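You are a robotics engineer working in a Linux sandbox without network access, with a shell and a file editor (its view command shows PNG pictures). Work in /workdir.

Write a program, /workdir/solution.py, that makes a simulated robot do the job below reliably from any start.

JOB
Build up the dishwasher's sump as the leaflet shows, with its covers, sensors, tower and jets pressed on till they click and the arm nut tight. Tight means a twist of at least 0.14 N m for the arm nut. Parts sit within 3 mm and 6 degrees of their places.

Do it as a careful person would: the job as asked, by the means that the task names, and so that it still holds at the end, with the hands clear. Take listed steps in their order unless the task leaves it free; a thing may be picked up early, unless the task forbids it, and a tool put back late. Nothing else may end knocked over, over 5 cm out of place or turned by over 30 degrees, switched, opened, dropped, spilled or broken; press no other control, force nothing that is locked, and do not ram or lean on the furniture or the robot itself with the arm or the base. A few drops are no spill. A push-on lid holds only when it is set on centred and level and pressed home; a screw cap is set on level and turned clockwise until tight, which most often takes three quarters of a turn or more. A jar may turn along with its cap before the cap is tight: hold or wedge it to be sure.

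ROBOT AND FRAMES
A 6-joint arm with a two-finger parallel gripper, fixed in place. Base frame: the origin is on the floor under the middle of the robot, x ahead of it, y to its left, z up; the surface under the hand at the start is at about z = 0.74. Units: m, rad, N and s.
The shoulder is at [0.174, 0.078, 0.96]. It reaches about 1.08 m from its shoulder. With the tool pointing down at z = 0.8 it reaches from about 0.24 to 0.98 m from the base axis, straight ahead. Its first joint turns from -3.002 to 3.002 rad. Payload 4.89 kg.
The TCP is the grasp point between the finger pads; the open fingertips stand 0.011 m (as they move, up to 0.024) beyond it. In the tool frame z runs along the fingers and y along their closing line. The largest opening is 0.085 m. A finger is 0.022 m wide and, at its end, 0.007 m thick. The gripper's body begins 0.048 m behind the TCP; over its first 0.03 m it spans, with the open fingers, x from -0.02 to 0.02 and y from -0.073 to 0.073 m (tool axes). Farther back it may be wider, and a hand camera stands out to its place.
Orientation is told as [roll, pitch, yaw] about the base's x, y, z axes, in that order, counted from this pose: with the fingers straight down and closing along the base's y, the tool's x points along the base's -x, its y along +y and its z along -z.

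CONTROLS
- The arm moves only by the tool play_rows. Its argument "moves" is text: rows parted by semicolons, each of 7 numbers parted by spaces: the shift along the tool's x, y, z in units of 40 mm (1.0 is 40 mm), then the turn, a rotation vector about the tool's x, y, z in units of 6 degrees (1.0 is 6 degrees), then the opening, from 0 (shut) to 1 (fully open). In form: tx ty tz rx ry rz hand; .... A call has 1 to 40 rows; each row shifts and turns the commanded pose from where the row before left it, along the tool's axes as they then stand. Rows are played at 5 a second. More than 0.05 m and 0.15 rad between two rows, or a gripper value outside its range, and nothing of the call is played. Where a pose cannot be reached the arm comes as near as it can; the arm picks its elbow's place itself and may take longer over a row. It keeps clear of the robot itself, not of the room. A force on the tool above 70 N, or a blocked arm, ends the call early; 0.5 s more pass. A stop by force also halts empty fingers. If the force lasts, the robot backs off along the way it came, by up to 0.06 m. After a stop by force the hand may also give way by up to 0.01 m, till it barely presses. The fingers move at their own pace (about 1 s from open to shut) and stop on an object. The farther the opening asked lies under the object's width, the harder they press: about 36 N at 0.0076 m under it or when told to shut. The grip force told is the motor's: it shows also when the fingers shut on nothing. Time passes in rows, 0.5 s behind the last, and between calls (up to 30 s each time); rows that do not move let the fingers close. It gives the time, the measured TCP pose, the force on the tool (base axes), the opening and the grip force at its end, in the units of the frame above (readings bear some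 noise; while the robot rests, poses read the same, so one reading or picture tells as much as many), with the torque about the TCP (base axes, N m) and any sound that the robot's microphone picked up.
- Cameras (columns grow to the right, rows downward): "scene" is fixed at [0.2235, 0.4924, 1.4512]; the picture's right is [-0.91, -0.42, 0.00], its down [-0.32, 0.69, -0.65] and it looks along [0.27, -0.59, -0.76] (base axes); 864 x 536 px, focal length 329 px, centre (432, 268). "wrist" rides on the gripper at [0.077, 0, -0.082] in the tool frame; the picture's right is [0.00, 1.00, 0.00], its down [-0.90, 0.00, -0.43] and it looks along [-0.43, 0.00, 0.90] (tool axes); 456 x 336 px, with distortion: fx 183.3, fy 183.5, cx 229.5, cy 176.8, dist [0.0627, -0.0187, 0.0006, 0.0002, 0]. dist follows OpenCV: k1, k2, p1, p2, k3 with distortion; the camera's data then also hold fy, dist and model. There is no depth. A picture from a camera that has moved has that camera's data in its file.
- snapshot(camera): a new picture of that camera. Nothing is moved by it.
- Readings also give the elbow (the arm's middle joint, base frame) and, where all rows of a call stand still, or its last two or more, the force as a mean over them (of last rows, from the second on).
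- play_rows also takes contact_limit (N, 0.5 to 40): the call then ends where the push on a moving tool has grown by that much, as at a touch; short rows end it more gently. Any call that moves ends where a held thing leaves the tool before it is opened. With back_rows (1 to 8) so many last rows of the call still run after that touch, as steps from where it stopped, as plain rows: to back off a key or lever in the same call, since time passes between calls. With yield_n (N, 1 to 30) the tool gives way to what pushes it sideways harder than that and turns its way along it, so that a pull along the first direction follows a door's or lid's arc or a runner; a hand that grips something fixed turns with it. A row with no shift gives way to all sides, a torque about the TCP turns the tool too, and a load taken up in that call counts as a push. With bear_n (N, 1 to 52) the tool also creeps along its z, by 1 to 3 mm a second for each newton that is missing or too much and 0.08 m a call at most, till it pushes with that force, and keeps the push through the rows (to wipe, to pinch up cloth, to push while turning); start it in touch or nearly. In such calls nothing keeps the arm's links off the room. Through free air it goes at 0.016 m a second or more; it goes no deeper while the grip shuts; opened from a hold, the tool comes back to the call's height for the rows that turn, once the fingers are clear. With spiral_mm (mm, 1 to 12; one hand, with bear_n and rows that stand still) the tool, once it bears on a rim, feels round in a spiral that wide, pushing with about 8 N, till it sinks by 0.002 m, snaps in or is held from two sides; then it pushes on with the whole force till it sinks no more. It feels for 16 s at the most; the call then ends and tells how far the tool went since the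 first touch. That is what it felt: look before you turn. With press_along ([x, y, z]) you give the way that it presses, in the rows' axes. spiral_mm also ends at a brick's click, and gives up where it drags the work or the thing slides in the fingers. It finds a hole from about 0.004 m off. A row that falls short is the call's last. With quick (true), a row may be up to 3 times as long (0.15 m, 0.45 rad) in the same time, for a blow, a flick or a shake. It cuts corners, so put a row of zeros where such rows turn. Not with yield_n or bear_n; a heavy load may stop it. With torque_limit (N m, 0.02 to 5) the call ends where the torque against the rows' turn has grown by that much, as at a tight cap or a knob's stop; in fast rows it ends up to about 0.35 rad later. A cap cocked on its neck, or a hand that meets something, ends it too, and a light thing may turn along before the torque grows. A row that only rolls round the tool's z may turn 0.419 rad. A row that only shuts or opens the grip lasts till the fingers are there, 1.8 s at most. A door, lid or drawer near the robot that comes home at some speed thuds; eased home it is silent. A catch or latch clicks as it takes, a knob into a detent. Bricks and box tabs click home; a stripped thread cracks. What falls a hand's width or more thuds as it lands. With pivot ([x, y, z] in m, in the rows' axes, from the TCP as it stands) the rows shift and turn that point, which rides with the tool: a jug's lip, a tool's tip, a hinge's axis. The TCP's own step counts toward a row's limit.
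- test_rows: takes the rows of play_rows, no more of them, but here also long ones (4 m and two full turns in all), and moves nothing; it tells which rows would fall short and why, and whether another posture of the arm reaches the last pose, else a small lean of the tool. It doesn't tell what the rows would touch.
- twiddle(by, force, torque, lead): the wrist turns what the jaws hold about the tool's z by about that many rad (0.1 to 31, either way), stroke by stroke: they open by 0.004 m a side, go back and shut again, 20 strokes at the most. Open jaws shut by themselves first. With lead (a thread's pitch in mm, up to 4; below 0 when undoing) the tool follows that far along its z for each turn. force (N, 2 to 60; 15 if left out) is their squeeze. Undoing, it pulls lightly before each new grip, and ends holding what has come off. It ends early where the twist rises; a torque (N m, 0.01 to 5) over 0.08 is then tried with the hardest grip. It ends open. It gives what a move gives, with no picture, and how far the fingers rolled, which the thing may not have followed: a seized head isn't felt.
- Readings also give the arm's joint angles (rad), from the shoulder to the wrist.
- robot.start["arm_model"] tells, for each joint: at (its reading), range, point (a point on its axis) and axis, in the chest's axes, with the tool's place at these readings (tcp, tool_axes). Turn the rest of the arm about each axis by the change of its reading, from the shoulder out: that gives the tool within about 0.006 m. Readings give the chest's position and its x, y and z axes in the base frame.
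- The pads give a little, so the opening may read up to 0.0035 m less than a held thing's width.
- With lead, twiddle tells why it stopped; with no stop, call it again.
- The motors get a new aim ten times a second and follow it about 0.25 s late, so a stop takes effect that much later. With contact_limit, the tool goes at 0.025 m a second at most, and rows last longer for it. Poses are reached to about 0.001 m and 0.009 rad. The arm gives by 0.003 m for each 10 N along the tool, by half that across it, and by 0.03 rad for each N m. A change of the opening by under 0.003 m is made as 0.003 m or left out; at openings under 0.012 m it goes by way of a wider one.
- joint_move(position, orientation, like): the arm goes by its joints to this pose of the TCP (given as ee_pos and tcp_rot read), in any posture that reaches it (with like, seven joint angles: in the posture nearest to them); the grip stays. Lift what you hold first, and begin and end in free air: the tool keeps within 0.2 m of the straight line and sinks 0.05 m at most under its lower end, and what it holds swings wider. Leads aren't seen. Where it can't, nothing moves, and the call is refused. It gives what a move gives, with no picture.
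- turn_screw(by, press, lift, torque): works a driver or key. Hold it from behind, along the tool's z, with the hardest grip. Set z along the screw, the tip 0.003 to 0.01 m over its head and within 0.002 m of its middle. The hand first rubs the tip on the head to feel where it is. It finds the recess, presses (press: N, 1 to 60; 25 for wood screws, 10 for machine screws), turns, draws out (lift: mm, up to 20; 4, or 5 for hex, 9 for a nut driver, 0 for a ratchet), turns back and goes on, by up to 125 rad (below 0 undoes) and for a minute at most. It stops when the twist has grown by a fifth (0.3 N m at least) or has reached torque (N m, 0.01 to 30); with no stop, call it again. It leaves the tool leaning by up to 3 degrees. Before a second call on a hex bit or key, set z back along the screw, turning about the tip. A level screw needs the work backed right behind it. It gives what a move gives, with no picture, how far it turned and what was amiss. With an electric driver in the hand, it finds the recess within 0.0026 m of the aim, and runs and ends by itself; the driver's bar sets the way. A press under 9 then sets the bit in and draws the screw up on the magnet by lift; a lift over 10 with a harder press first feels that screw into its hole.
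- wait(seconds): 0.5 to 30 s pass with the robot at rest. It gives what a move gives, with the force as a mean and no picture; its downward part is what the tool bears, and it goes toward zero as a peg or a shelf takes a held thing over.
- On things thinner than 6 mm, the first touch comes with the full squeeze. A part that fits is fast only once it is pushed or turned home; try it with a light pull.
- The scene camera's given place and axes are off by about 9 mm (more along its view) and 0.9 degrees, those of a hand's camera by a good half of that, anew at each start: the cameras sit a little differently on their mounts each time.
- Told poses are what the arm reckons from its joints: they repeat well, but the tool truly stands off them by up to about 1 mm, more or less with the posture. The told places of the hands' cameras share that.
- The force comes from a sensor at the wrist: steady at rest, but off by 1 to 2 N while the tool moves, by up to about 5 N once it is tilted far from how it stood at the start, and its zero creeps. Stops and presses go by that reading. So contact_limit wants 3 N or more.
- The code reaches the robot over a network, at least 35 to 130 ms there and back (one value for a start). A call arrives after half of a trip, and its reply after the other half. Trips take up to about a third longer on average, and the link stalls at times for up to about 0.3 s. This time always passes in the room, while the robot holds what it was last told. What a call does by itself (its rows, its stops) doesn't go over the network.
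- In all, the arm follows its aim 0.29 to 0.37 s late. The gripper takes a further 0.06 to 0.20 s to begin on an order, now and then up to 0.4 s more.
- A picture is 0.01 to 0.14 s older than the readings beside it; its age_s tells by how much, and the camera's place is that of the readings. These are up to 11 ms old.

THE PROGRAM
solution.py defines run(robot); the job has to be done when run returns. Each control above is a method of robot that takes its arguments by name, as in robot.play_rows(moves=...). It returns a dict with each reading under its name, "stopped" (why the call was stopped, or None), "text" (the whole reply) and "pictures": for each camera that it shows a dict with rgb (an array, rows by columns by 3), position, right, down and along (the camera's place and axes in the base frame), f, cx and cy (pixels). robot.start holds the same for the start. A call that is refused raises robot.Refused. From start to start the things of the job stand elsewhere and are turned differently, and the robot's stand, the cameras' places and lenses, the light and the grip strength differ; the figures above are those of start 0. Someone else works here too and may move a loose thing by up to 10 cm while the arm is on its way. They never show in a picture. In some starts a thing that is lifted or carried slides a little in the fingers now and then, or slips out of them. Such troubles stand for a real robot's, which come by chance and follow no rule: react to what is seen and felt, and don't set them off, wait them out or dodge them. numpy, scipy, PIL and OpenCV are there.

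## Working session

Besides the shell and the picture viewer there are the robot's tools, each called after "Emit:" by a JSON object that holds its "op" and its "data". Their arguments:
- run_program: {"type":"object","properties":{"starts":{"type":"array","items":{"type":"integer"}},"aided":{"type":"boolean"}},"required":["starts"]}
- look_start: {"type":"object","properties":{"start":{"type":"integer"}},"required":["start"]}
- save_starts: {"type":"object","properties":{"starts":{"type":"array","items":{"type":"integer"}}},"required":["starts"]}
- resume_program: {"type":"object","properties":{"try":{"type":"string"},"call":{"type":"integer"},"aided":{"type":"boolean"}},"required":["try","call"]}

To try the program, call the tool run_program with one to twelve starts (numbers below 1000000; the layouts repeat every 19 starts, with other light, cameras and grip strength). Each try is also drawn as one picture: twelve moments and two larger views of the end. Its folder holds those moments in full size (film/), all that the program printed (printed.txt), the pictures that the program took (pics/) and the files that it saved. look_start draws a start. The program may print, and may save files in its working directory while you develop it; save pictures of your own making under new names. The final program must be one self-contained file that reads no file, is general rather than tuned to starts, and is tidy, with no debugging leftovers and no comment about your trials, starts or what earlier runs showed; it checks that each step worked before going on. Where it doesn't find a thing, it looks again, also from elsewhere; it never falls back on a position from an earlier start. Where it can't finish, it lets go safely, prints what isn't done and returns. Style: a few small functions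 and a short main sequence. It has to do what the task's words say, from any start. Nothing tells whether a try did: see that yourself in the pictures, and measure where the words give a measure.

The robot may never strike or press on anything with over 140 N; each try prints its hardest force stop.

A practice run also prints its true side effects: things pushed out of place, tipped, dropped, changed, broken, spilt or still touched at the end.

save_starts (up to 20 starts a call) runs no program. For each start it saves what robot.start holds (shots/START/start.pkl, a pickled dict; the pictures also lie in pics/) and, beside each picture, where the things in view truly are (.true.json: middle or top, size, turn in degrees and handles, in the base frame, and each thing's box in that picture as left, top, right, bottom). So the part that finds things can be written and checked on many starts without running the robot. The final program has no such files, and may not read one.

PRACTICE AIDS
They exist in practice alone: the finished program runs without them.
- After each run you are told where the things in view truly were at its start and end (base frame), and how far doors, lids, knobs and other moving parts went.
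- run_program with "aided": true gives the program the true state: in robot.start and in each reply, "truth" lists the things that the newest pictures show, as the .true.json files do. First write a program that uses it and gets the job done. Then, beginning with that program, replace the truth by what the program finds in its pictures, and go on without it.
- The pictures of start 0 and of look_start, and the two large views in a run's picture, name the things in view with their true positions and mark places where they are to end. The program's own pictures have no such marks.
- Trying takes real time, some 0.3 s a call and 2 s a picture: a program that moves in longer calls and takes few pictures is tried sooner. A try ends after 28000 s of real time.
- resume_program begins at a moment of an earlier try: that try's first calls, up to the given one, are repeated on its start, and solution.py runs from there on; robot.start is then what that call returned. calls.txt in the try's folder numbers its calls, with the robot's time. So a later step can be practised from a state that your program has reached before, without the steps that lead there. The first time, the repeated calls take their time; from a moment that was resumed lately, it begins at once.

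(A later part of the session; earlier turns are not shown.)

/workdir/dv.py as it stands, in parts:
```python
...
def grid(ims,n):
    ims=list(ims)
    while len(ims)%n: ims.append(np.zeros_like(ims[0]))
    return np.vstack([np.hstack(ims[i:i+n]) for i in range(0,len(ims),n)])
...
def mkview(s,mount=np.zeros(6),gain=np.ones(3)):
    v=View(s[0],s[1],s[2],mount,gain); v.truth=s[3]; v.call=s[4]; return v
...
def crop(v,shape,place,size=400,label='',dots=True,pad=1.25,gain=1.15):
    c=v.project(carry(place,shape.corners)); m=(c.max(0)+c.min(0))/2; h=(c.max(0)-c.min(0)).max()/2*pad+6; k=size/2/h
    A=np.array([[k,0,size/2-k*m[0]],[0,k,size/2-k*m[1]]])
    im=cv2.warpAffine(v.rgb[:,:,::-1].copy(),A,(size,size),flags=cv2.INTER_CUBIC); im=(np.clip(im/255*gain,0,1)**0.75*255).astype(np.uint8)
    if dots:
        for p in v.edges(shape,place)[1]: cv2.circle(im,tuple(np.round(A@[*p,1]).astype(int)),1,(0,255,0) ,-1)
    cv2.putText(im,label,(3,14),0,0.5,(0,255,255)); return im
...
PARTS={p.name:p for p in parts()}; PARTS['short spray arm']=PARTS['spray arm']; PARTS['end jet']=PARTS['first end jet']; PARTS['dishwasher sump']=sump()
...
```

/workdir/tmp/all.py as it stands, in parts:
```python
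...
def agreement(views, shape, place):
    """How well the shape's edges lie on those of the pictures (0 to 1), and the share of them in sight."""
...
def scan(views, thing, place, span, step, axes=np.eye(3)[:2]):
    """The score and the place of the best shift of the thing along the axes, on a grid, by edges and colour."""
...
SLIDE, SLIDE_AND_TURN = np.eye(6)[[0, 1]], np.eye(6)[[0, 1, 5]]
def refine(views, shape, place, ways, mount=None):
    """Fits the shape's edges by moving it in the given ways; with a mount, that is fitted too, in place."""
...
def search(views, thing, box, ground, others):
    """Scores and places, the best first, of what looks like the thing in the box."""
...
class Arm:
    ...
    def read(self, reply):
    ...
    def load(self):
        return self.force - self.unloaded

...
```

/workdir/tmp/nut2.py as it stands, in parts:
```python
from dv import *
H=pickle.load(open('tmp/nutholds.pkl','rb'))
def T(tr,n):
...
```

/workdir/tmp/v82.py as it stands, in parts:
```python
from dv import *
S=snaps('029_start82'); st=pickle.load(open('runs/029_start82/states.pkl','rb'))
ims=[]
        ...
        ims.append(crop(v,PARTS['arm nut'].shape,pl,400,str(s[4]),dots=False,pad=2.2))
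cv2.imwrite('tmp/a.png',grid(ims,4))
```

```bash
cd /workdir; cat src/2_vision.py; sed -n 1,60p src/0_head.py
```

```text
# ---------------------------------------------------------------- pictures

# Bounds on warmth and on magenta, as shares of the brightness, and on the brightness against the picture's.
COLOURS = {
    "red": ((0.2, 1), (0.17, 1), (0, 9)),
    "orange": ((0.185, 0.5), (-0.07, 0.14), (0, 9)),
    "yellow": ((0.15, 0.5), (-0.4, -0.09), (0, 9)),
    "green": ((-0.2, 0.14), (-1, -0.11), (0, 9)),
    "blue": ((-1, -0.17), (0.02, 1), (0, 9)),
    "pale blue": ((-0.19, -0.05), (-0.05, 0.05), (0.2, 9)),
    "white": ((-0.045, 0.06), (-0.06, 0.05), (0.55, 9)),
    "steel": ((-0.04, 0.09), (-0.06, 0.05), (0.5, 9)),
    "grey": ((-0.055, 0.06), (-0.06, 0.05), (0.4, 1.6)),
    "dark": ((-0.11, 0.06), (-0.06, 0.06), (-1, 0.78)),
    "black": ((-0.07, 0.09), (-0.06, 0.06), (-1, 0.55)),
}
KIN = {"steel": "white", "grey": "white", "dark": "black"}


def sample(image, pixels):
    flat = np.asarray(pixels, np.float32).reshape(-1, pixels.shape[-2], 2)
    values = cv2.remap(image, flat, None, cv2.INTER_LINEAR)
    return values.reshape(pixels.shape[:-1] + image.shape[2:])


class View:
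    """A wrist picture, enlarged twice, with its edges and the place that it was taken from."""

    def __init__(self, picture, tool, gap, mount, gain):
        self.lens = np.array([picture["f"], picture["fy"]]) * 2, np.array([picture["cx"], picture["cy"]]) * 2 + 0.5
        self.dist, self.tool = picture["dist"], tool
        self.axes = np.array([picture["right"], picture["down"], picture["along"]]).T
        self.mount(mount)
        self.small = picture["rgb"]
        mixed = cv2.transform(self.rgb, np.array([[0.4, 0.4, 0.3], [0.8, -0.8, 0], [0.5, 0.5, -1.0]], np.float32))
        gx, gy = cv2.Sobel(mixed, -1, 1, 0, scale=0.25), cv2.Sobel(mixed, -1, 0, 1, scale=0.25)
        total = np.ones((1, 3), np.float32)
        xx, xy, yy = (cv2.transform(product, total) for product in (gx * gx, gx * gy, gy * gy))
        self.slope = cv2.merge([xx, xy, yy])
        power = cv2.magnitude(xx - yy, 2 * xy) + 1e-3
        faint = (1.2 + 0.02 * cv2.blur(np.ascontiguousarray(mixed[..., 0]), (9, 9))) ** 2
        weight = power / ((power + faint) * cv2.dilate(power, np.ones((5, 5))))
        self.lines = cv2.merge([(xx - yy) * weight, 2 * xy * weight])
        self.soft_lines = cv2.GaussianBlur(self.lines, (0, 0), 1.5)
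        self.free = np.zeros(mixed.shape[:2], np.uint8)
        self.free[5:-30, 5:-5] = 1
        for block in finger_blocks(gap):
            self.cover(carry(tool, block))
        self.balance(gain)

    @property
    def rgb(self):
        return cv2.GaussianBlur(cv2.resize(self.small.astype(np.float32), None, fx=2, fy=2, interpolation=cv2.INTER_CUBIC), (0, 0), 1.0)

    def balance(self, gain):
        self.gain, self.last_tint = gain.astype(np.float32), (None, None)

    def tint(self, colour):
        """How well each pixel has the colour, from 0 to 1."""
        if colour != self.last_tint[0]:
            red, green, blue = cv2.split(self.rgb * self.gain)
            light = red + green + blue + 30
            tones = (red - blue) / light, (red + blue - 2 * green) / light, light / np.percentile(light[self.free > 0][::16], 70)
            inside = [np.minimum(tone - low, high - tone) / soft
                      for tone, (low, high), soft in zip(tones, COLOURS[colour], (0.03, 0.03, 0.25))]
            self.last_tint = colour, np.clip(np.min(inside, 0) + 0.5, 0, 1).astype(np.float32)
        return self.last_tint[1]

    def mount(self, error):
        """Corrects the camera's place on the hand by a shift and a turn in the tool's axes."""
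        self.eye = carry(self.tool, error[:3] + (77, 0, -81.5))
        self.turn = Rotation.from_rotvec(self.tool[:3, :3] @ error[3:], degrees=True).as_matrix() @ self.axes

    def project(self, points):
        local = (points - self.eye) @ self.turn
        flat = local[..., :2] / np.maximum(local[..., 2:], 1)
        k1, k2, p1, p2, _ = self.dist
        square = np.minimum((flat ** 2).sum(-1, keepdims=True), 3)
        bent = flat * (1 + (k1 + k2 * square) * square + 2 * (flat @ (p2, p1))[..., None]) + square * (p2, p1)
        return np.clip(bent * self.lens[0] + self.lens[1], -3e4, 3e4)

    def cover(self, points):
        hull = cv2.convexHull(self.project(points).astype(np.int32))
        cv2.fillConvexPoly(self.free, hull, 0)
        cv2.polylines(self.free, [hull], True, 0, 9)

    def shows(self, points):
        return sample(self.free, self.project(points)) > 0

    def edges(self, shape, place):
        """The shape's edge points in this picture, their pixels and the edges' normals there."""
        points, tangents = shape.edges(carry(np.linalg.inv(place), self.eye))
        points = carry(place, points)
        pixels = self.project(points)
        along = self.project(points + 0.5 * tangents @ place[:3, :3].T) - pixels
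        normals = along[:, ::-1] * (-1, 1) / (np.hypot(*along.T)[:, None] + 1e-9)
        seen = sample(self.free, pixels) > 0
        return points[seen], pixels[seen], normals[seen], len(seen)


def doubled(normals):
    return np.c_[normals[:, 0] ** 2 - normals[:, 1] ** 2, 2 * normals[:, 0] * normals[:, 1]]


def agreement(views, shape, place):
    """How well the shape's edges lie on those of the pictures (0 to 1), and the share of them in sight."""
    total, count, share = 0.0, 0, 0.0
    for view in views:
        points, pixels, normals, of = view.edges(shape, place)
        if len(points):
            total += (sample(view.lines, pixels) * doubled(normals)).sum()
            count, share = count + len(points), max(share, len(points) / of)
    return total / (count + 8), share


def scan(views, thing, place, span, step, axes=np.eye(3)[:2]):
    """The score and the place of the best shift of the thing along the axes, on a grid, by edges and colour."""
    ticks = np.arange(-(span // step), span // step + 1) * step
    shifts = np.stack(np.meshgrid(*[ticks] * len(axes)), -1).reshape(-1, len(axes))
    total, count, inner = np.zeros(len(shifts)), 0, carry(place, thing.inner)

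    def moved(points):
        pixels = view.project(points)
        return pixels + np.tensordot(shifts, np.array([view.project(points + axis) - pixels for axis in axes]), 1)

    for view in views:
        points, _, normals, _ = view.edges(thing.shape, place)
        if len(points):
            few = slice(None, None, 1 + len(points) // 200)
            total += sample(view.soft_lines, moved(points[few])).reshape(len(shifts), -1) @ doubled(normals[few]).ravel()
            count += len(points[few])
            if len(inner):
                total += 0.3 * len(points[few]) * sample(view.tint(thing.colour), moved(inner)).mean(1)
    return total.max() / (count + 8), nudged(place, np.append(shifts[total.argmax()] @ axes, np.zeros(3)))


def edge_offsets(view, pixels, normals, span):
    """For each pixel, the way along its normal to the nearest clear edge, and how much that edge counts."""
    ticks = np.arange(-span - 0.5, span + 0.6, 0.5)
    across = np.c_[normals[:, 0] ** 2, 2 * normals[:, 0] * normals[:, 1], normals[:, 1] ** 2]
    slope = (sample(view.slope, pixels[:, None] + ticks[:, None] * normals[:, None]) * across[:, None]).sum(-1)
    slope = np.sqrt(np.maximum(slope, 0))
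    slope = slope[:, :-2] + 2 * slope[:, 1:-1] + slope[:, 2:]
    before, here, after = slope[:, :-2], slope[:, 1:-1], slope[:, 2:]
    peaks = (here >= before) * (here > after) * np.sqrt(here) * np.exp(-0.5 * (ticks[2:-2] / span) ** 2)
    at = np.arange(len(pixels)), peaks.argmax(1)
    offsets = ticks[2:-2][at[1]] + 0.25 * (after[at] - before[at]) / np.maximum(2 * here[at] - before[at] - after[at], 1e-6)
    offsets = np.clip(offsets, -span, span)
    clear = (sample(view.lines, pixels + offsets[:, None] * normals) * doubled(normals)).sum(1)
    return offsets, np.maximum(clear, 0) ** 2 * (peaks[at] > 0)


def nudged(place, change):
    """The place after a shift (mm) and a turn about its own origin (degrees), both in the table's axes."""
    moved = place.copy()
    moved[:3, :3] = Rotation.from_rotvec(change[3:], degrees=True).as_matrix() @ place[:3, :3]
    moved[:3, 3] += change[:3]
    return moved


def change_between(start, end):
    """The shift and the turn that lead from one frame to the other, in the first one's axes."""
    move = np.linalg.inv(start) @ end
    return np.append(move[:3, 3], Rotation.from_matrix(move[:3, :3]).as_rotvec(degrees=True))


SLIDE, SLIDE_AND_TURN = np.eye(6)[[0, 1]], np.eye(6)[[0, 1, 5]]


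def refine(views, shape, place, ways, mount=None):
    """Fits the shape's edges by moving it in the given ways; with a mount, that is fitted too, in place."""
    for span in (5, 4, 3, 3):
        rates, offsets, weights = [], [], []
        for view in views:
            points, pixels, normals, _ = view.edges(shape, place)
            if len(points) < 4:
                continue
            moved = [view.project(points + way[:3] + np.cross(np.radians(way[3:]), points - place[:3, 3])) for way in ways]
            if mount is not None:
                for way in np.eye(6):
                    view.mount(mount + way)
                    moved.append(view.project(points))
                view.mount(mount)
            rates.append(((np.array(moved) - pixels) * normals).sum(-1).T)
            offset, weight = edge_offsets(view, pixels, normals, span)
            offsets.append(offset)
            weights.append(weight)
        if not rates:
            break
        rates, offsets, weights = np.vstack(rates), np.concatenate(offsets), np.concatenate(weights)
        change = np.zeros(rates.shape[1])
        for _ in range(4):
            weighted = rates.T * weights / (1 + ((offsets - rates @ change) / (0.3 * span)) ** 2)
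            change = np.linalg.solve(weighted @ rates + 0.3 * np.eye(len(change)), weighted @ offsets)
        place = nudged(place, change[:len(ways)] @ ways)
        if mount is not None:
            mount += change[len(ways):]
            for view in views:
                view.mount(mount)
    return place


def turned(place, yaw):
    return nudged(place, np.array([0, 0, 0, 0, 0, yaw], float))


def calibrate(views, thing, guess):
    """The camera's error on its mount and the shape's place, from pictures taken with the hand turned apart."""
    shape = thing.shape
    points, targets = shape.corners[::10], []
    for view in views:
        tries = [scan([view], thing, nudged(guess, np.array([0, 0, z, 0, 0, yaw])), 27, 1.5)
                 for yaw in (-3, -1, 1, 3) for z in (-8, -4, 0, 4, 8)]
        seen = max(tries, key=lambda found: found[0])[1]
        targets.append(view.project(carry(refine([view], shape, refine([view], shape, seen, np.eye(6)), np.eye(6)), points)))

    def misfit(unknown):
        for view in views:
            view.mount(unknown[3:])
        moved = carry(nudged(guess, unknown[:3] @ SLIDE_AND_TURN), points)
        return np.append([view.project(moved) - target for view, target in zip(views, targets)], unknown[6:] * 3)

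    unknown = least_squares(misfit, np.zeros(9), loss="soft_l1").x
    misfit(unknown)
    mount = unknown[3:]
    return refine(views, shape, nudged(guess, unknown[:3] @ SLIDE_AND_TURN), SLIDE_AND_TURN, mount), mount

"""Builds up the dishwasher sump with the wrist camera and the force sensor.

Lengths are in mm with z counted from the table top, angles in degrees. A hand pose is
(x, y, z, yaw, lean): the closing line stays level, and a positive lean raises the camera.
A sixth number, 90 or -90, rolls the hand onto its side, so that the closing line is upright.
"""
from contextlib import suppress
from dataclasses import dataclass, replace
from functools import cached_property, lru_cache
from itertools import product

import cv2
import numpy as np
from scipy.optimize import least_squares
from scipy.spatial.transform import Rotation

TABLE = np.array([0.0, 0.0, 740.0])
SHOULDER = np.array([60.0, 0.0, 220.0])
GIVE = 0.12, 0.4  # mm that the hand is told to go on into a contact for each N, sideways and downwards
FAST, SLOW = 42.0, 12.0  # mm a row
FULL_GAP, PINCH_GAP = 85.0, 41
WOOD = (1.175, 1.0, 0.79)
TOWER, SCREEN, SPRAY_ARM, NUT = "spray tower", "flat screen", "spray arm", "arm nut"
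JETS = "first end jet", "second end jet"
CLEAR_MATCH, POOR_MATCH = 0.55, 0.3
ASIDE = 15  # the least cost of a grip that only leads to a spot on the table
ROUND_ABOUT = [(0, 0), (1.7, 0), (-1.7, 0), (0, 1.6), (0, -1.6), (3.4, 0), (-3.4, 0), (5, 0), (-5, 0)]


class Trouble(Exception):
    """A step did not work out and may be tried anew."""


class Failure(Exception):
    """The job can't be finished."""


# ---------------------------------------------------------------- frames

def frame(x=0.0, y=0.0, z=0.0, yaw=0.0, pitch=0.0):
    c, s, k, t = np.cos(np.radians(yaw)), np.sin(np.radians(yaw)), np.cos(np.radians(pitch)), np.sin(np.radians(pitch))
    return np.array([[c * k, -s, c * t, x], [s * k, c, s * t, y], [-t, 0, k, z], [0, 0, 0, 1]])


def rolled(angle):
    return frame(yaw=-90) @ frame(pitch=angle) @ frame(yaw=90)


def hand_frame(pose):
    tool = frame(*pose[:5]) @ np.diag([-1.0, 1.0, -1.0, 1.0])
    return tool if len(pose) == 5 else tool @ rolled(-pose[5])


def pose_of(tool):
    """The hand pose of a tool frame."""
    yaw = np.degrees(np.arctan2(-tool[0, 1], tool[1, 1]))
    return np.array([*tool[:3, 3], yaw, np.degrees(np.arctan2(tool[2, 0], -tool[2, 2]))])


def carry(place, points):
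```

```bash
cd /workdir; cat src/2b_search.py src/4_plan.py; cat src/1_shapes.py
```

```text
# ---------------------------------------------------------------- finding things

def tilt(place):
    return np.degrees(np.arccos(np.clip(place[2, 2], -1, 1)))


def middle(thing, place=None):
    return carry(thing.place if place is None else place, thing.shape.middle)


def centred(thing, turn, point):
    """The place of the thing that is turned so, with its middle at the point."""
    return frame(*point - middle(thing, turn)) @ turn


def top_of(thing):
    return carry(thing.place, thing.shape.corners)[:, 2].max()


def distance(things, points):
    """Distance of each point from the nearest of the things and the table."""
    nearest = points[..., 2]
    for thing in things:
        nearest = np.minimum(nearest, thing.shape.distance(carry(np.linalg.inv(thing.place), points)))
    return nearest


def floor(things, point):
    """The height of the surface that a thing at this point stands on; thin walls don't count."""
    heights = np.arange(0, 130, 0.5)
    columns = np.array([level(np.tile(point[:2] + shift, (len(heights), 1)), 0) + np.outer(heights, (0, 0, 1))
                        for shift in ((3, 3), (-3, -3), (3, -3), (-3, 3))])
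    return ((distance(things, columns) < 0.01) * heights).max(1).min()


def overlaps(thing, place, others):
    """Whether the thing at this place would share its room with one of the others."""
    core = carry(place, thing.shape.middle + 0.5 * (thing.shape.corners[::3] - thing.shape.middle))
    return any((prism_distance(other.shape.prisms, carry(np.linalg.inv(other.place), core)).min(-1) < 0).mean() > 0.2
               for other in others)


def colour_match(views, thing, place):
    """How much more the thing's outline is filled with its colour than what lies round it."""
    inside, outside = [np.zeros(3)], [np.zeros(1)]
    for view in views:
        blocks = [view.project(carry(place, np.vstack([level(rim, bottom), level(rim, top)])))
                  for rim, bottom, top in thing.shape.walls if bottom >= thing.bare]
        pixels = np.vstack(blocks)
        low, high = np.maximum(pixels.min(0) - 8, 0).astype(int), np.maximum(pixels.max(0) + 8, 0).astype(int)
        window = np.s_[low[1]:high[1], low[0]:high[0]]
        free, tint = view.free[window], view.tint(thing.colour)[window]
        if free.any():
            mask = np.zeros_like(free)
            for block in blocks:
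                cv2.fillConvexPoly(mask, cv2.convexHull((block - low).round().astype(np.int32)), 1)
            inside.append(tint[mask * free > 0])
            outside.append(tint[(cv2.dilate(mask, np.ones((13, 13))) - cv2.dilate(mask, np.ones((5, 5)))) * free > 0])
    return np.concatenate(inside).mean() - 0.7 * np.concatenate(outside).mean()


def match(views, thing, place):
    """How well the thing at this place explains the pictures; edges and colour both have to fit."""
    edges, share = agreement(views, thing.shape, place)
    return np.sqrt(max(edges, 0) * max(colour_match(views, thing, place), 0)) * min(1, 2 * share)


def colour_plan(views, colour, grid):
    """How much the points of the grid have the colour in the pictures that show them."""
    pixels = [view.project(grid) for view in views]
    seen = np.array([sample(view.free, at) for view, at in zip(views, pixels)])
    return ((seen * [sample(view.tint(colour), at) for view, at in zip(views, pixels)]).sum(0) + 0.01) / (seen.sum(0) + 0.03)


def proposals(views, thing, box, others, count):
    """The places in the box (low corner, high corner) where most of the thing's colour is, clear of the others."""
    shape = thing.shape
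    step = float(np.clip(shape.radius / 12, 2, 5))
    grid = np.stack(np.meshgrid(*[np.arange(low, high, step) for low, high in zip(*box)], [3]), -1)[:, :, 0]
    heights = (12, 32, 52, 72, 92) if thing.astray else (shape.middle[2], shape.height)[:1 + (shape.radius < 30)]
    plans = {z: colour_plan(views, thing.colour, grid + (0, 0, z)) for z in heights}
    for plan, other in product(plans.values(), others):
        rim = cv2.convexHull(((carry(other.place, other.shape.corners)[:, :2] - box[0]) / step).astype(np.int32))
        cv2.fillConvexPoly(plan, rim, 0)
    span = np.arange(-int(shape.radius / step + 5), int(shape.radius / step + 6)) * step
    patch = np.stack(np.meshgrid(span, span, [0]), -1)[:, :, 0]
    tries, scores = list(product(np.arange(0, 180, 4) if thing.wide else [0], plans)), []
    for yaw, z in tries:
        off = plan_distance(shape.prisms, carry(frame(yaw=-yaw), patch)[..., None, :2]).min(-1)
        inner, ring = off < 0, (off > step) & (off < 4 * step)
        scores.append(cv2.filter2D(plans[z], -1, inner / inner.sum() - 0.9 * ring / ring.sum()))
    best, which, found = np.max(scores, 0), np.argmax(scores, 0), []
    least = max(0.08, 0.3 * best.max())
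    while len(found) < count and best.max() > least:
        at = np.unravel_index(best.argmax(), best.shape)
        yaw, z = tries[which[at]]
        found.append(frame(*grid[at][:2], z + 3, yaw))
        best[np.hypot(*(grid - grid[at])[..., :2].transpose(2, 0, 1)) < np.clip(1.5 * shape.radius, 15, 100)] = 0
    return found


def set_down(thing, point, ground, yaw, pitch=0.0, height=0.0):
    """The thing's place with its middle over the point."""
    place = frame(0, 0, floor(ground, point) + height, yaw, pitch)
    place[:2, 3] = point[:2] - middle(thing, place)[:2]
    return place


def snug(views, thing, places, ground, span):
    """The best fit of the thing near any of the places, at rest on the ground, and its score."""
    step = 1.0 if span < 15 else 2.0
    tries = sorted((scan(views, thing, place, span, step) for place in places), key=lambda found: -found[0])
    fits = []
    for _, place in tries[:2]:
        start = min(places, key=lambda start: np.abs(start - place)[:3, :3].sum())
        sink = floor(ground, middle(thing, place)) - floor(ground, middle(thing, start))
        if sink:
            place = scan(views, thing, nudged(place, np.eye(6)[2] * sink), 6, 1)[1]
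        place = refine(views, thing.shape, place, SLIDE_AND_TURN if thing.period or tilt(place) > 1 else SLIDE)
        fits.append((match(views, thing, place), place))
    return max(fits, key=lambda fit: fit[0])


def in_sight(views, thing, place):
    return [view for view in views if view.shows(carry(place, thing.shape.corners)).mean() > 0.3]


def attitudes(thing, yaw):
    """All the ways that a fallen thing may be turned; a wide one runs about along that yaw."""
    if thing.wide:
        turns = product(range(0, thing.period, 180), (-7, -3.5, 0, 3.5, 7), range(-24, 25, 8), (0, 22, -22, 90, -90, 180))
        return [frame(yaw=yaw + flip + turn, pitch=pitch) @ rolled(roll) for flip, turn, pitch, roll in turns]
    return [frame(yaw=yaw, pitch=pitch) for pitch in range(0, 181, 15)
            for yaw in np.linspace(0, 360, 1 + int(23.9 * np.sin(np.radians(pitch))), endpoint=False)]


def tumbled_fit(views, thing, point, yaw, ground, span):
    """The best fit of the thing in any attitude with its middle near the point, and its score."""
    ray = np.sum([(point - view.eye) / np.linalg.norm(point - view.eye) for view in views], 0)
    axes = np.linalg.svd(ray[None])[2] * [[2], [1], [1]]
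    tries = [scan(views, thing, centred(thing, turn, point), span, span / 5, axes) for turn in attitudes(thing, yaw)]
    tries, fits = [place for _, place in sorted(tries, key=lambda found: -found[0])], []
    for place in [place for place in tries if tilt(place) < 80][:4] + [place for place in tries if tilt(place) > 80][:6]:
        spins = [0] if thing.wide else range(0, max(thing.period, 1), 15)
        place = max((scan(views, thing, place @ frame(yaw=spin), 2, 1, axes) for spin in spins), key=lambda found: found[0])[1]
        for _ in range(3):
            place = refine(views, thing.shape, place, np.eye(6))
        afloat = abs(distance(ground, carry(place, thing.shape.corners)).min())
        doubt = 0.06 + 0.1 * (tilt(place) > 100 and thing.shape.height < thing.shape.radius) + min(max(afloat - 3, 0) / 50, 0.15)
        fits.append((match(views, thing, place) - doubt, place if tilt(place) > 5 else frame(*place[:3, 3], heading(place))))
    return max(fits, key=lambda fit: fit[0])


def best_fit(views, thing, guess, ground, span, enough=CLEAR_MATCH):
    """The thing's score and place near the guess: upright if that fits well, else in the best of its rests, or tumbled."""
    point, sight = guess[:3, 3], in_sight(views, thing, guess)
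    yaws = heading(guess) + (np.add.outer((0, 180), (-3, 0, 3)).ravel() if thing.wide else np.arange(0, max(thing.period, 1), 15))
    start = set_down(thing, point, ground, 0)
    fits = [snug(sight, thing, [turned(frame(z=lift) @ start, yaw) for yaw in yaws], ground, span)
            for lift in {0, thing.propped}]
    if thing.seat and max(score for score, _ in fits) < enough:
        for pitch, height in thing.shape.rests():
            start = set_down(thing, point, ground, 0, pitch, height)
            turns = yaws if pitch == 180 else range(0, 360, 15)
            score, place = snug(sight, thing, [frame(*point, yaw) @ frame(*-point) @ start for yaw in turns], ground, span)
            fits.append((score - (0.1 if pitch == 180 else 0.04), place))
        if thing.astray and sight:
            fits.append(tumbled_fit(sight, thing, point, heading(guess), ground, max(span, 14)))
    return max(fits, key=lambda fit: fit[0])


def likely_places(views, thing, box, ground, others):
    """Where in the box to try the thing: where its colour is and, if it went astray, round about where it did."""
    def promise(guess):
        place = set_down(thing, guess[:3, 3], ground, heading(guess))
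        return scan(in_sight(views, thing, place), thing, place, 22 if thing.shape.radius > 28 else 12, 2)[0]

    if not thing.astray:
        guesses = proposals(views, thing, box, others + ground[:1], 6 if thing.wide else 16)
        return guesses if thing.wide else sorted(guesses, key=promise)[-4:]
    alike = [other for other in others if KIN.get(other.colour, other.colour) == KIN.get(thing.colour, thing.colour)]
    guesses = proposals(views, thing, box, [other for other in alike if not (thing.wide and other.fitted)], 10)
    points = [np.add(thing.astray, shift) for shift in product((-38, 0, 38), repeat=2)] * (not thing.wide)
    return guesses + [frame(*point, floor(ground, point) + thing.shape.middle[2]) for point in points]


def search(views, thing, box, ground, others):
    """Scores and places, the best first, of what looks like the thing in the box."""
    span = 22 if thing.shape.radius > 28 or thing.astray else 12
    fits = [best_fit(views, thing, guess, ground, span) for guess in likely_places(views, thing, box, ground, others)]

    def rank(fit):
        return -fit[0] + (min(np.hypot(*middle(thing, fit[1])[:2] - thing.astray), 200) / 1400 if thing.astray else 0)

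    return sorted((fit for fit in fits if not overlaps(thing, fit[1], others)), key=rank)


# ---------------------------------------------------------------- choosing a grip

@dataclass
class Grip:
    pose: np.ndarray        # of the hand as it shuts
    width: float            # of the part between the fingers
    opening: float          # on the way down
    hold: np.ndarray        # the part's place in the tool frame
    goal: np.ndarray        # where the part is carried to
    home: bool              # whether that is its seat
    sag: float = 0.0        # how far the part has slid down in the fingers


@lru_cache
def hand_balls(gap):
    """Balls (x, y, z, radius) in the tool frame that fill the hand."""
    balls = [(x, y, -48, 0) for x in (-20, -7, 7, 20) for y in (-20, -7, 7, 20)]
    balls += [(0, 0, -105, 44), (0, 0, -150, 46), (86, 0, -91, 22), (58, 0, -100, 22), (-47, 0, -102, 24)]
    for i, block in enumerate(finger_blocks(gap)):
        low, high, counts = block[0:4], block[4:8], (9, 3, 11) if i % 3 == 0 else (5, 3, 4)
        for x, y, z in product(*(np.linspace(0, 1, count) for count in counts)):
            balls.append((*np.outer((1 - x, x), (1 - y, y)).ravel() @ (low + z * (high - low)), 1.5 * (i % 3 > 0)))
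    return np.array(balls)


def clearance(things, pose, gap):
    """The room between the hand and the things, a little generous from above."""
    balls = hand_balls(gap)
    centres = np.vstack([carry(hand_frame(pose), balls[:, :3]), posture(pose)[3]]) + (0, 0, 1.5)
    radii = np.append(balls[:, 3], (62, 62, 66))
    room = (centres[:, 2] - radii).min()
    for thing in things:
        local = carry(np.linalg.inv(thing.place), centres)
        near = (np.hypot(*local[:, :2].T) - radii < thing.shape.radius + 6) & (local[:, 2] - radii < thing.shape.height + 6)
        if near.any():
            room = min(room, (thing.shape.distance(local[near]) - radii[near]).min())
    return room


def tightness(room):
    return max(0.0, 2.8 - room) ** 2 + 0.3 * max(0.0, 5 - room) + 40 * (room < 0.4)


def cheapest(options, extra):
    """Of options (cost, ...), the least total and its outcome, where extra tells (further cost, outcome) for one."""
    best = np.inf, None
    for cost, *option in sorted(options, key=lambda option: option[0]):
        if cost >= best[0]:
            break
        more, outcome = extra(*option)
        if cost + more < best[0]:
            best = cost + more, outcome
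    return best


def squared(part, yaw):
    """The part's place once pads that close across this yaw have turned it square to them."""
    x, y, z = part.place[:3, 2] @ frame(yaw=yaw)[:3, :3]
    if abs(y) > 0.9:
        return part.place
    turn = frame(yaw=yaw, pitch=np.degrees(np.arctan2(x, z)))
    spin = heading(turn.T @ part.place) if part.wide or part.period and tilt(part.place) < 1 else 0
    return centred(part, turn @ frame(yaw=spin), middle(part))


def grip_pose(part, place, band, yaw, lean, share, offset):
    """The hand's pose with that share of the band on the pads, so far off their middle, and the width there."""
    bottom, top, width, aside = band
    turn, length = hand_frame((0, 0, 0, yaw, lean))[:3, :3], share * (top - bottom)
    along = abs(turn[:, 2] @ place[:3, 2])
    depth = length / 2 * along + 4.5 * (1 - along ** 2)
    centre = carry(place, np.array([aside, 0, top - length / 2]))
    if abs(turn[:, 1] @ place[:3, 2]) > 0.5:
        span = (carry(place, part.shape.corners) - centre) @ turn[:, 1]
        centre, width = centre + turn[:, 1] * (span.max() + span.min()) / 2, np.ptp(span)
    return np.array([*centre - turn @ (offset, 0, finger_reach(width) - depth), yaw, lean]), width


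def spare_bands(part):
    """Bands that are good only for setting the part aside, each with a cost for lying off its middle."""
    if part.wide or not part.astray:
        return [(abs(band[3]) / 20, band) for band in part.spare]
    cuts = [(np.linspace(bottom, top, max(round((top - bottom) / 10), 1) + 1), 2 * radius)
            for bottom, top, radius, *rest in part.shape.prisms if not any(rest)]
    return [(abs(low + high - 2 * part.shape.middle[2]) / 12, (low, high, width, 0))
            for heights, width in cuts for low, high in zip(heights, heights[1:])]


def grip_options(part, arm, avoid):
    """Ways to take the part, as (cost, exact, band, yaw, lean, share, offset); only an exact one leads to its seat."""
    axis, upright = part.place[:3, 2], tilt(part.place) < 1
    known = upright or not part.period and any(abs(tilt(part.place) - pitch) < 0.1 for pitch, _ in part.shape.rests() if pitch < 120)
    if part.skews and (upright or part.wide):
        yaws = np.degrees(np.arctan2(*part.place[1::-1, 0])) + np.array(part.skews)
    else:
        yaws = np.degrees(np.arctan2(axis[1], axis[0])) * (not upright) + np.arange(0, 360, 15)
    holds = [(abs(offset) * 0.4 + (1 - share) * 6, part.band, share, offset) for share in (1, 0.7, 0.45)
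             for offset in (0, 3.5, -3.5, 7, -7) if upright or part.wide or not part.period]
    holds += [(2 + cost + abs(offset) * 0.4, band, 1, offset) for cost, band in spare_bands(part) for offset in (0, 6, -6)]
    for yaw in wrap(yaws):
        askew = abs(axis @ frame(yaw=yaw)[:3, 1])
        by_ends = askew > 0.9 and known
        leans = [0] * int(by_ends) if askew > 0.4 else range(-40, 41, 10) if axis[2] > 0.94 else range(-45, 61, 5)
        for lean, (cost, band, share, offset) in product(leans, holds):
            exact = known and askew < 0.02 and band is part.band
            cost += abs(wrap(yaw - arm.pose[3])) / 90 + abs(yaw) / 180 + max(0.1 * lean, -0.2 * lean) * (axis[2] > 0.94)
            cost += 6 * sum(abs(wrap(yaw - tried, 180)) < 20 for tried in avoid) + 15 * askew * (not by_ends) + ASIDE * (not exact)
            yield cost, exact, band, yaw, lean, share, offset


def choose_grip(part, arm, things, goals, avoid):
    """The best way to take the part and set it at one of the goals (cost, place, home), clear of the things."""
    known, places = {}, np.array([place for _, place, _ in goals])

    def set_down_cost(pose, gap, goal, home):
        if not reachable(pose):
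            return np.inf, None
        key = tuple(pose.round(1))
        if key not in known:
            known[key] = tightness(clearance(things, pose, gap))
        return known[key], (goal, home)

    def grip_cost(exact, band, yaw, *stance):
        place = squared(part, yaw)
        pose, width = grip_pose(part, place, band, yaw, *stance)
        narrow, wide = round(width + 6), min(round(width + 13), FULL_GAP)
        if narrow > FULL_GAP or not reachable(pose) or not reachable(raised(pose, pose[2] + 60)):
            return np.inf, None
        tight = tightness(clearance(things + [part], pose, narrow))
        if tight > 40:
            return np.inf, None
        hold, options = np.linalg.inv(hand_frame(pose)) @ place, []
        tools = places @ np.linalg.inv(hold)
        leans = np.degrees(np.arctan2(tools[:, 2, 0], -tools[:, 2, 2]))
        for i in np.flatnonzero((abs(tools[:, 2, 1]) < 0.02) & (-46 < leans) & (leans < 61)):
            (cost, goal, home), put = goals[i], pose_of(tools[i])
            screwed = home and part.name == NUT
            if (exact or not home) and not (screwed and (stance[0] or stance[2])):
                roll = abs(posture(put)[2] + 150) / 30 if screwed else abs(wrap(put[3] - yaw)) / 120 + abs(put[3]) / 240
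                options.append((cost + roll - ASIDE * (not exact), put, narrow, goal, home))
        cost, outcome = cheapest(options, set_down_cost)
        roomy = tightness(clearance(things + [part], pose, wide)) < tight + 1.5
        return tight + cost + 1.5 * (not roomy), outcome and Grip(pose, width, wide if roomy else narrow, hold, *outcome)

    return cheapest(grip_options(part, arm, avoid), grip_cost)[1]


# ---------------------------------------------------------------- shapes

def outline(radius, x=0.0, y=0.0, long=0.0, wide=0.0, taper=0.0):
    """Points and outward normals round a rectangle with rounded corners."""
    count = 4 * int(1.85 * np.sqrt(radius))
    turn = (np.arange(count) + 0.5) * 2 * np.pi / max(count, 1)
    normals = [np.c_[np.cos(turn), np.sin(turn)]]
    points = [np.sign(normals[0]) * (long, wide) + radius * normals[0]]
    for axis, (half, other) in enumerate(((long, wide), (wide, long))):
        count = int(min(half / 1.5, 8 + half / 10))
        for sign in (-1, 1):
            run = ((np.arange(count) + 0.5) / max(count, 1) * 2 - 1) * half
            points.append(np.roll(np.c_[run, np.full(count, sign * (other + radius))], axis, 1))
            normals.append(np.roll(np.tile((0, sign), (count, 1)), axis, 1))
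    points = np.vstack(points)
    points[:, 1] -= np.sign(points[:, 1]) * taper * np.minimum(abs(points[:, 0]), long)
    return points + (x, y), np.vstack(normals)


def level(points, z):
    return np.c_[points, np.full(len(points), float(z))]


def plan_distance(prisms, points):
    """Distance, seen from above, of points (..., 1 or prisms, 2) from each prism."""
    _, _, radius, x, y, long, wide, taper = prisms.T
    run = abs(points[..., 0] - x)
    a, b = run - long, abs(points[..., 1] - y) - wide + taper * np.minimum(run, long)
    return np.hypot(np.maximum(a, 0), np.maximum(b, 0)) + np.minimum(np.maximum(a, b), 0) - radius


def prism_distance(prisms, points):
    flat, z = plan_distance(prisms, points[..., None, :2]), points[..., 2:]
    upright = np.maximum(z - prisms[:, 1], prisms[:, 0] - z)
    return np.hypot(np.maximum(flat, 0), np.maximum(upright, 0)) + np.minimum(np.maximum(flat, upright), 0)


class Shape:
    """Upright prisms (bottom, top, *outline), with holes of the same form sunk into them."""

    def __init__(self, prisms, holes=()):
        self.prisms, self.holes = (np.array([(*row, 0, 0, 0, 0, 0)[:8] for row in rows], float).reshape(-1, 8)
                                   for rows in (prisms, holes))
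        self.height = self.prisms[:, 1].max()
        self.walls = [(outline(*prism[2:])[0], *prism[:2]) for prism in self.prisms]
        self.corners = np.vstack([level(points, z) for points, *ends in self.walls for z in ends])
        self.radius = np.hypot(*self.corners[:, :2].T).max()
        self.middle = np.array([0, 0, np.average(self.prisms[:, :2].mean(1), weights=[
            (top - bottom) * cv2.contourArea(cv2.convexHull(rim.astype(np.float32))) for rim, bottom, top in self.walls])])
        points, tangents, probes = [], [], []
        loops = [(prism[i], prism[2:], 0.4, 0.3 - 0.6 * i) for prism in self.prisms for i in (0, 1)]
        loops += [(z, hole[2:], 0, 0.3 if z else -0.3) for hole in self.holes for z in hole[:2] if z in (0, hole[1])]
        for z, size, out, up in loops:
            rim, normals = outline(*size)
            free = prism_distance(self.prisms, level(rim + out * normals, z + up)).min(-1) > 0
            points.append(level(rim, z)[free])
            tangents.append(level(normals[:, ::-1] * (-1, 1), 0)[free])
            probes.append(level(rim + out * normals, z - up if out and z in (0, self.height) else z + up)[free])
        self.points, self.tangents, self.probes = np.vstack(points), np.vstack(tangents), np.vstack(probes)

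    def distance(self, points):
        distance = prism_distance(self.prisms, points).min(-1)
        for hole in self.holes:
            distance = np.maximum(distance, -prism_distance((hole + (0, 9, 0, 0, 0, 0, 0, 0))[None], points)[..., 0])
        return distance

    def rests(self):
        """The ways that it can rest other than upright, as (pitch, height of its origin)."""
        if self.radius > 60:
            return [(180, self.height)]
        profile = [(sign * (r + max(long, wide)), z) for *ends, r, _, _, long, wide, _ in self.prisms for z in ends for sign in (-1, 1)]
        hull, found = cv2.convexHull(np.float32(profile))[:, 0], []
        for a, b in zip(hull, np.roll(hull, -1, 0)):
            pitch = np.degrees(np.arctan2(b[1] - a[1], b[0] - a[0])) if a[1] != b[1] else 180 * (a[1] > 0)
            weight = (self.middle[1:] - a) @ (b - a) / ((b - a) @ (b - a))
            if pitch > 0 and 0 < weight < 1 and np.hypot(*(b - a)) > 0.3 * max(self.height, self.radius):
                found.append((pitch, a @ (np.sin(np.radians(pitch)), -np.cos(np.radians(pitch)))))
        return found

    def hides(self, points, eye):
        """Whether the shape stands between each point and the eye."""
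        rays = (eye - points)[:, None]
        ends = (self.prisms[:, :2].T[:, None] - points[:, 2:]) / (rays[..., 2] + 1e-9)
        near, far = np.maximum(ends.min(0), 0), np.minimum(ends.max(0), 1)
        closest = ((self.prisms[:, 3:5] - points[:, None, :2]) * rays[..., :2]).sum(-1) / (rays[..., :2] ** 2).sum(-1)
        along = np.stack([near, far, np.clip(closest, near, far)])[..., None]
        return ((plan_distance(self.prisms, points[:, None, :2] + along * rays[..., :2]).min(0) < 0) & (near < far)).any(1)

    def edges(self, eye):
        """Points and directions of the edges that the eye sees."""
        points, tangents, probes = [self.points], [self.tangents], [self.probes]
        for rim, bottom, top in self.walls:
            heights = np.linspace(bottom, top, int(min((top - bottom) / 3, 8)) + 2)[1:-1]
            middle, ahead = rim.mean(0), rim.mean(0) - eye[:2]
            if len(heights) and np.hypot(*ahead) > 1.3 * np.hypot(*(rim - middle).T).max():
                bearing = (rim - eye[:2]) @ (-ahead[1], ahead[0]) / ((rim - eye[:2]) @ ahead)
                for side in rim[[bearing.argmin(), bearing.argmax()]]:
                    out = (side - middle) * 0.5 / np.hypot(*(side - middle))
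                    points.append(np.c_[np.tile(side, (len(heights), 1)), heights])
                    tangents.append(np.tile((0, 0, 1), (len(heights), 1)))
                    probes.append(points[-1] + (*out, 0))
        seen = ~self.hides(np.vstack(probes), eye)
        return np.vstack(points)[seen], np.vstack(tangents)[seen]


def finger_reach(gap):
    """How far the fingertips stand beyond the TCP."""
    return np.interp(gap, (0, 20, 40, 60, 85), (24, 24.1, 22.4, 18.7, 11))


def finger_blocks(gap):
    """Convex pieces of both fingers in the tool frame, each as two rectangles (x, inner y, outer y, z)."""
    half, tip = gap / 2, finger_reach(gap)
    pad, base = (11, half, half + 7, tip), (11, half, half + 14, tip - 37)
    joint, palm = (19, half + 6, half + 27, tip - 50), (20, 10, 48 + 0.3 * gap, -58)
    return [np.array([(x * sign, y * side, z) for x, *span, z in piece for sign in (-1, 1) for y in span])
            for side in (-1, 1) for piece in ((pad, base), (base, joint), (joint, palm))]
```

```bash
cd /workdir; cat > tmp/nut3.py <<'E'
from dv import *
H=pickle.load(open('tmp/nutholds.pkl','rb'))
import re
nut=PARTS['arm nut']; ims=[]
for h in H:
    if h['run']<'025': continue
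    s=h['s']; st=h['st']; v=mkview(s,st['mount'],st['gain']); place=s[1]@st['held'][1]
    a=refine([v],nut.shape,scan([v],nut,place,3,0.5)[1],SLIDE)
    b=refine([v],nut.shape,refine([v],nut.shape,a,np.eye(6)[:3]),np.eye(6)[:3])
    R=s[1][:3,:3]
    log=open(f"runs/{h['run']}/log.txt").read(); rest=log[log.index(f"#{s[4]} snap"):]
    m=re.search(r'seated arm nut (.*)',rest); spin=re.findall(r'X spin (\S+)',rest)[:3]
    print(h['run'][:3],h['run'][9:],'%.2f %.2f %.2f'%tuple(agreement([v],nut.shape,p)[0] for p in (place,a,b)),((a-place)[:3,3]@R).round(1)[:2],((b-place)[:3,3]@R).round(1),m and m.group(1),spin)
    if h['run'] in ('029_start82','026_start59','026_start72','027_start86','029_start86','027_start82'): ims.append(crop(v,nut.shape,place,400,h['run'],pad=1.4,gain=2))
cv2.imwrite('tmp/a.png',grid(ims,5))
E
python tmp/nut3.py
```

```text
025 57 0.35 0.37 0.39 [-0.2 -0.1] [-1.6  0.2  1.6] 0.34 [-0.4 -0.1  0. ] 0 ['119.7', '118.3', '116.8']
025 58 0.31 0.38 0.42 [ 0.6 -0.3] [-0.8 -0.3  1.3] 0.37 [-0.8  0.1 -0. ] 0 ['118.4', '116.8', '115.5']
025 59 0.14 0.33 0.43 [-2.3 -0. ] [-4.1  0.1  3.3] 0.47 [-0.4 -1.2 -0. ] 0 ['117.1', '115.7', '114.4']
025 61 0.35 0.36 0.45 [-0.3  0.7] [-3.1  0.2  3.3] 0.47 [ 0.4 -0.7 -0. ] 0 ['119.3', '117.9', '116.2']
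025 62 0.26 0.34 0.39 [1.1 0.1] [-0.6 -0.1  1.8] 0.34 [-1.3  0.3 -0. ] 0 ['118.4', '117.2', '115.5']
025 63 0.06 0.35 0.40 [-1.5  0.4] [-2.4  0.4  1.3] 0.34 [-0.1 -0.3 -0. ] 0 ['118.4', '117.2', '115.5']
025 64 0.39 0.40 0.43 [0.  0.3] [-1.4  0.2  1.7] 0.39 [ 0.7  0.2 -0. ] 0 ['119.4', '118.0', '116.5']
025 65 0.31 0.41 0.44 [-0.8  0.3] [-1.9  0.2  1.5] 0.36 [ 0.1 -0.6 -0. ] 0 ['118.8', '117.3', '116.1']
025 67 0.34 0.38 0.41 [0.2 0.4] [-1.4  0.1  1.9] 0.39 [ 0.3 -0.6  0. ] 0 ['118.7', '117.6', '115.8']
025 69 0.33 0.33 0.39 [-0.2  0.3] [-1.5  0.2  1.8] 0.35 [-0.6 -0.7  0. ] 0 ['119.0', '117.7', '116.3']
025 70 0.35 0.34 0.42 [-0.2  0. ] [-1.6 -0.   2.6] 0.37 [-0.6 -0.1 -0. ] 0 ['118.2', '117.1', '115.7']
026 57 0.35 0.38 0.38 [ 0.2 -0. ] [-1.2  0.2  1.6] 0.34 [ 0.1 -0.2 -0. ] 0 ['119.6', '118.1', '116.6']
026 59 0.18 0.37 0.46 [-0.9 -0. ] [-4.1  0.2  3.4] 0.44 [ 0.2 -0.9  0. ] 0 ['117.0', '115.7', '114.2']
026 71 0.38 0.41 0.42 [0.2 0.2] [-0.8  0.2  1.3] 0.33 [ 0.1 -0.2  0. ] 0 ['118.5', '117.0', '115.3']
026 72 0.36 0.33 0.41 [-0.5 -0.1] [-1.7 -0.1  1.9] 0.36 [-0.8 -0.1 -0. ] 0 ['118.4', '116.8', '115.6']
026 73 0.25 0.33 0.37 [ 0.7 -0.1] [-0.5 -0.   1.7] 0.37 [ 0.4 -0.2  0. ] 0 ['118.8', '117.2', '116.0']
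026 74 0.30 0.34 0.40 [-1.   0.1] [-2.3 -0.   2. ] 0.37 [-0.6 -0.2  0. ] 0 ['118.7', '117.1', '115.8']
026 75 0.29 0.31 0.39 [1.1 0.5] [-1.3  0.1  2.5] 0.35 [-0.5  0.4 -0. ] 0 ['119.3', '117.5', '116.2']
026 76 0.07 0.39 0.38 [-1.4  0.5] [-2.1  0.5  1. ] 0.33 [-0.8 -0.5 -0. ] 0 ['118.4', '117.0', '115.5']
026 77 0.28 0.38 0.40 [0.6 0.5] [-2.1 -0.1  3.3] 0.46 [-0.6 -0.5 -0. ] 0 ['119.3', '117.7', '116.7']
026 78 0.31 0.38 0.42 [-0.7 -0.1] [-2.   0.1  2. ] 0.4 [-0.8  0.1 -0. ] 0 ['118.2', '116.7', '115.2']
026 79 0.35 0.36 0.36 [ 0.  -0.3] [-0.3 -0.3  0.5] 0.38 [-0.4 -0.6 -0. ] 0 ['119.0', '117.7', '116.2']
026 80 0.23 0.35 0.35 [-0.5  0.2] [-1.3  0.   1.1] 0.43 [ 0.  -0.6  0. ] 0 ['119.1', '117.5', '116.3']
027 60 0.40 0.40 0.43 [-0.   0.2] [-1.4  0.   2.7] 0.44 [-0.2 -0.4 -0. ] 0 ['119.0', '117.8', '116.2']
027 81 0.32 0.34 0.42 [0.2 0.2] [-1.3  0.1  2.2] 0.44 [-0.4  0.1  0. ] 0 ['118.7', '117.4', '116.2']
027 82 0.13 0.37 0.38 [-1.4 -0.5] [-2.6 -0.5  1.5] 0.45 [-0.3  0.2 -0. ] 0 ['118.4', '116.9', '115.7']
027 83 0.29 0.36 0.40 [0.6 0.5] [-1.9  0.   2.6] 0.42 [-0.  -0.2  0. ] 0 ['118.7', '117.0', '115.6']
027 84 0.28 0.31 0.37 [-1.3  0.4] [-2.8  0.4  2.4] 0.39 [ 0.3 -0.1 -0. ] 0 ['118.3', '117.0', '115.6']
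027 85 0.36 0.36 0.42 [-0.4  0.3] [-1.8  0.3  2.3] 0.35 [0.1 0.4 0. ] 0 ['118.4', '116.9', '115.7']
027 86 0.28 0.39 0.39 [0.7 0.6] [-0.7  0.5  1.7] 0.06 [-0.8 11.   0. ] 0.12 ['119.2', '117.8', '116.3']
027 86 0.31 0.39 0.43 [0.8 0.1] [-0.8  0.1  1.9] 0.42 [-0.3 -0.8  0. ] 0 ['119.2', '117.8', '116.3']
027 87 0.31 0.41 0.39 [0.8 0. ] [-0.9  0.1  1.6] 0.4 [ 0.1 -0.2  0. ] 0 ['118.8', '117.3', '115.8']
027 88 0.36 0.39 0.41 [-0.3  0.4] [-1.8  0.3  1.7] 0.41 [-0.9  0.3 -0. ] 0 ['119.0', '117.8', '116.4']
027 89 0.35 0.39 0.42 [0.6 0.8] [-2.   0.1  2.6] 0.46 [ 0.4 -1.  -0. ] 0 ['119.3', '117.7', '116.5']
027 90 0.36 0.34 0.39 [-0.4 -0.1] [-1.8 -0.1  2. ] 0.35 [ 0.1 -0.2  0. ] 0 ['118.7', '117.2', '115.7']
027 91 0.32 0.38 0.44 [0.8 0.5] [-1.9  0.1  2.8] 0.4 [-0.1 -1.   0. ] 0 ['118.9', '117.4', '116.1']
028 39 0.34 0.43 0.49 [0.6 0.4] [-1.2 -0.   2. ] 0.4 [-0.1 -1.3 -0. ] 0 []
028 49 0.35 0.37 0.41 [ 1.1 -0.3] [-1.7  0.2  3.1] 0.43 [-0.2  0.   0. ] 0 []
028 53 0.36 0.38 0.41 [-0.1  0.5] [-1.8  0.4  2. ] 0.43 [-0.6  0.2 -0. ] 0 []
028 54 0.30 0.37 0.39 [0.8 0. ] [-1.4  0.   2.7] 0.39 [-0.5 -0.5 -0. ] 0 []
028 56 0.32 0.37 0.45 [ 0.9 -0.1] [-1.8  0.3  2.7] 0.44 [-0.5  0.3  0. ] 0 []
028 61 0.20 0.36 0.44 [-0.9  0.7] [-4.2  0.2  3.2] 0.51 [ 0.1 -0.  -0. ] 0 []
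028 63 0.09 0.38 0.40 [-1.2  0.2] [-2.1  0.2  1.3] 0.41 [-0.2  0.2  0. ] 0 []
028 69 0.34 0.33 0.40 [-0.4  0.2] [-1.8  0.1  1.8] 0.35 [-0.1 -1.  -0. ] 0 []
028 86 0.36 0.37 0.42 [-0.1  0.3] [-1.4  0.2  1.8] 0.32 [ 0.3 -0.7 -0. ] 0 []
028 87 0.29 0.37 0.38 [ 1. -0.] [-0.9  0.   2. ] 0.46 [-0.1 -0.1 -0. ] 0 []
028 91 0.34 0.41 0.45 [0.5 0.6] [-1.9  0.2  2.7] 0.41 [-0.3 -0.   0. ] 0 []
029 39 0.33 0.41 0.45 [0.8 0.6] [-1.2  0.2  2.1] 0.4 [-0.2 -0.6  0. ] 0 []
029 54 0.28 0.34 0.38 [0.7 0.3] [-1.9  0.1  3. ] 0.41 [-0.4  0.2  0. ] 0 []
029 56 0.32 0.34 0.44 [-0.3  0.3] [-1.9  0.5  2.8] 0.45 [-0.8  0.7 -0. ] 0 []
029 58 0.35 0.39 0.40 [-0.2 -0.4] [-0.8 -0.4  0.7] 0.38 [-1.3 -0.2 -0. ] 0 []
029 60 0.30 0.38 0.38 [ 0.9 -0.4] [-1.8  0.1  2.9] 0.43 [-0.  -0.8 -0. ] 0 []
029 61 0.34 0.38 0.44 [-0.2  0.2] [-3.2  0.1  3. ] 0.47 [-0.1 -0.1 -0. ] 0 []
029 82 0.31 0.31 0.40 [ 0.2 -0.3] [-1.7 -0.3  2.9] 0.07 [ 7.1 -9.9 -0. ] 0.12 []
029 82 0.06 0.36 0.36 [-1.8 -0.1] [-1.8 -0.1 -0. ] 0.3 [ 6.  -7.5 -0. ] 0.12 []
029 82 0.32 0.38 0.38 [ 0.7 -0.3] [-1.5 -0.3  2.6] 0.25 [ 3.2  1.  -0. ] 0 []
029 86 0.02 0.27 0.38 [-3.2  0.3] [-1.5  0.2 -2.5] 0.4 [-0.5  0.3 -0. ] 0 []
029 87 0.28 0.41 0.44 [0.7 0.1] [-0.9  0.1  1.9] 0.42 [0.4 0.7 0. ] 0 []
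029 91 0.32 0.40 0.43 [0.5 0.5] [-2.1  0.1  2.8] 0.43 [-0.1 -1.4 -0. ] 0 []
```

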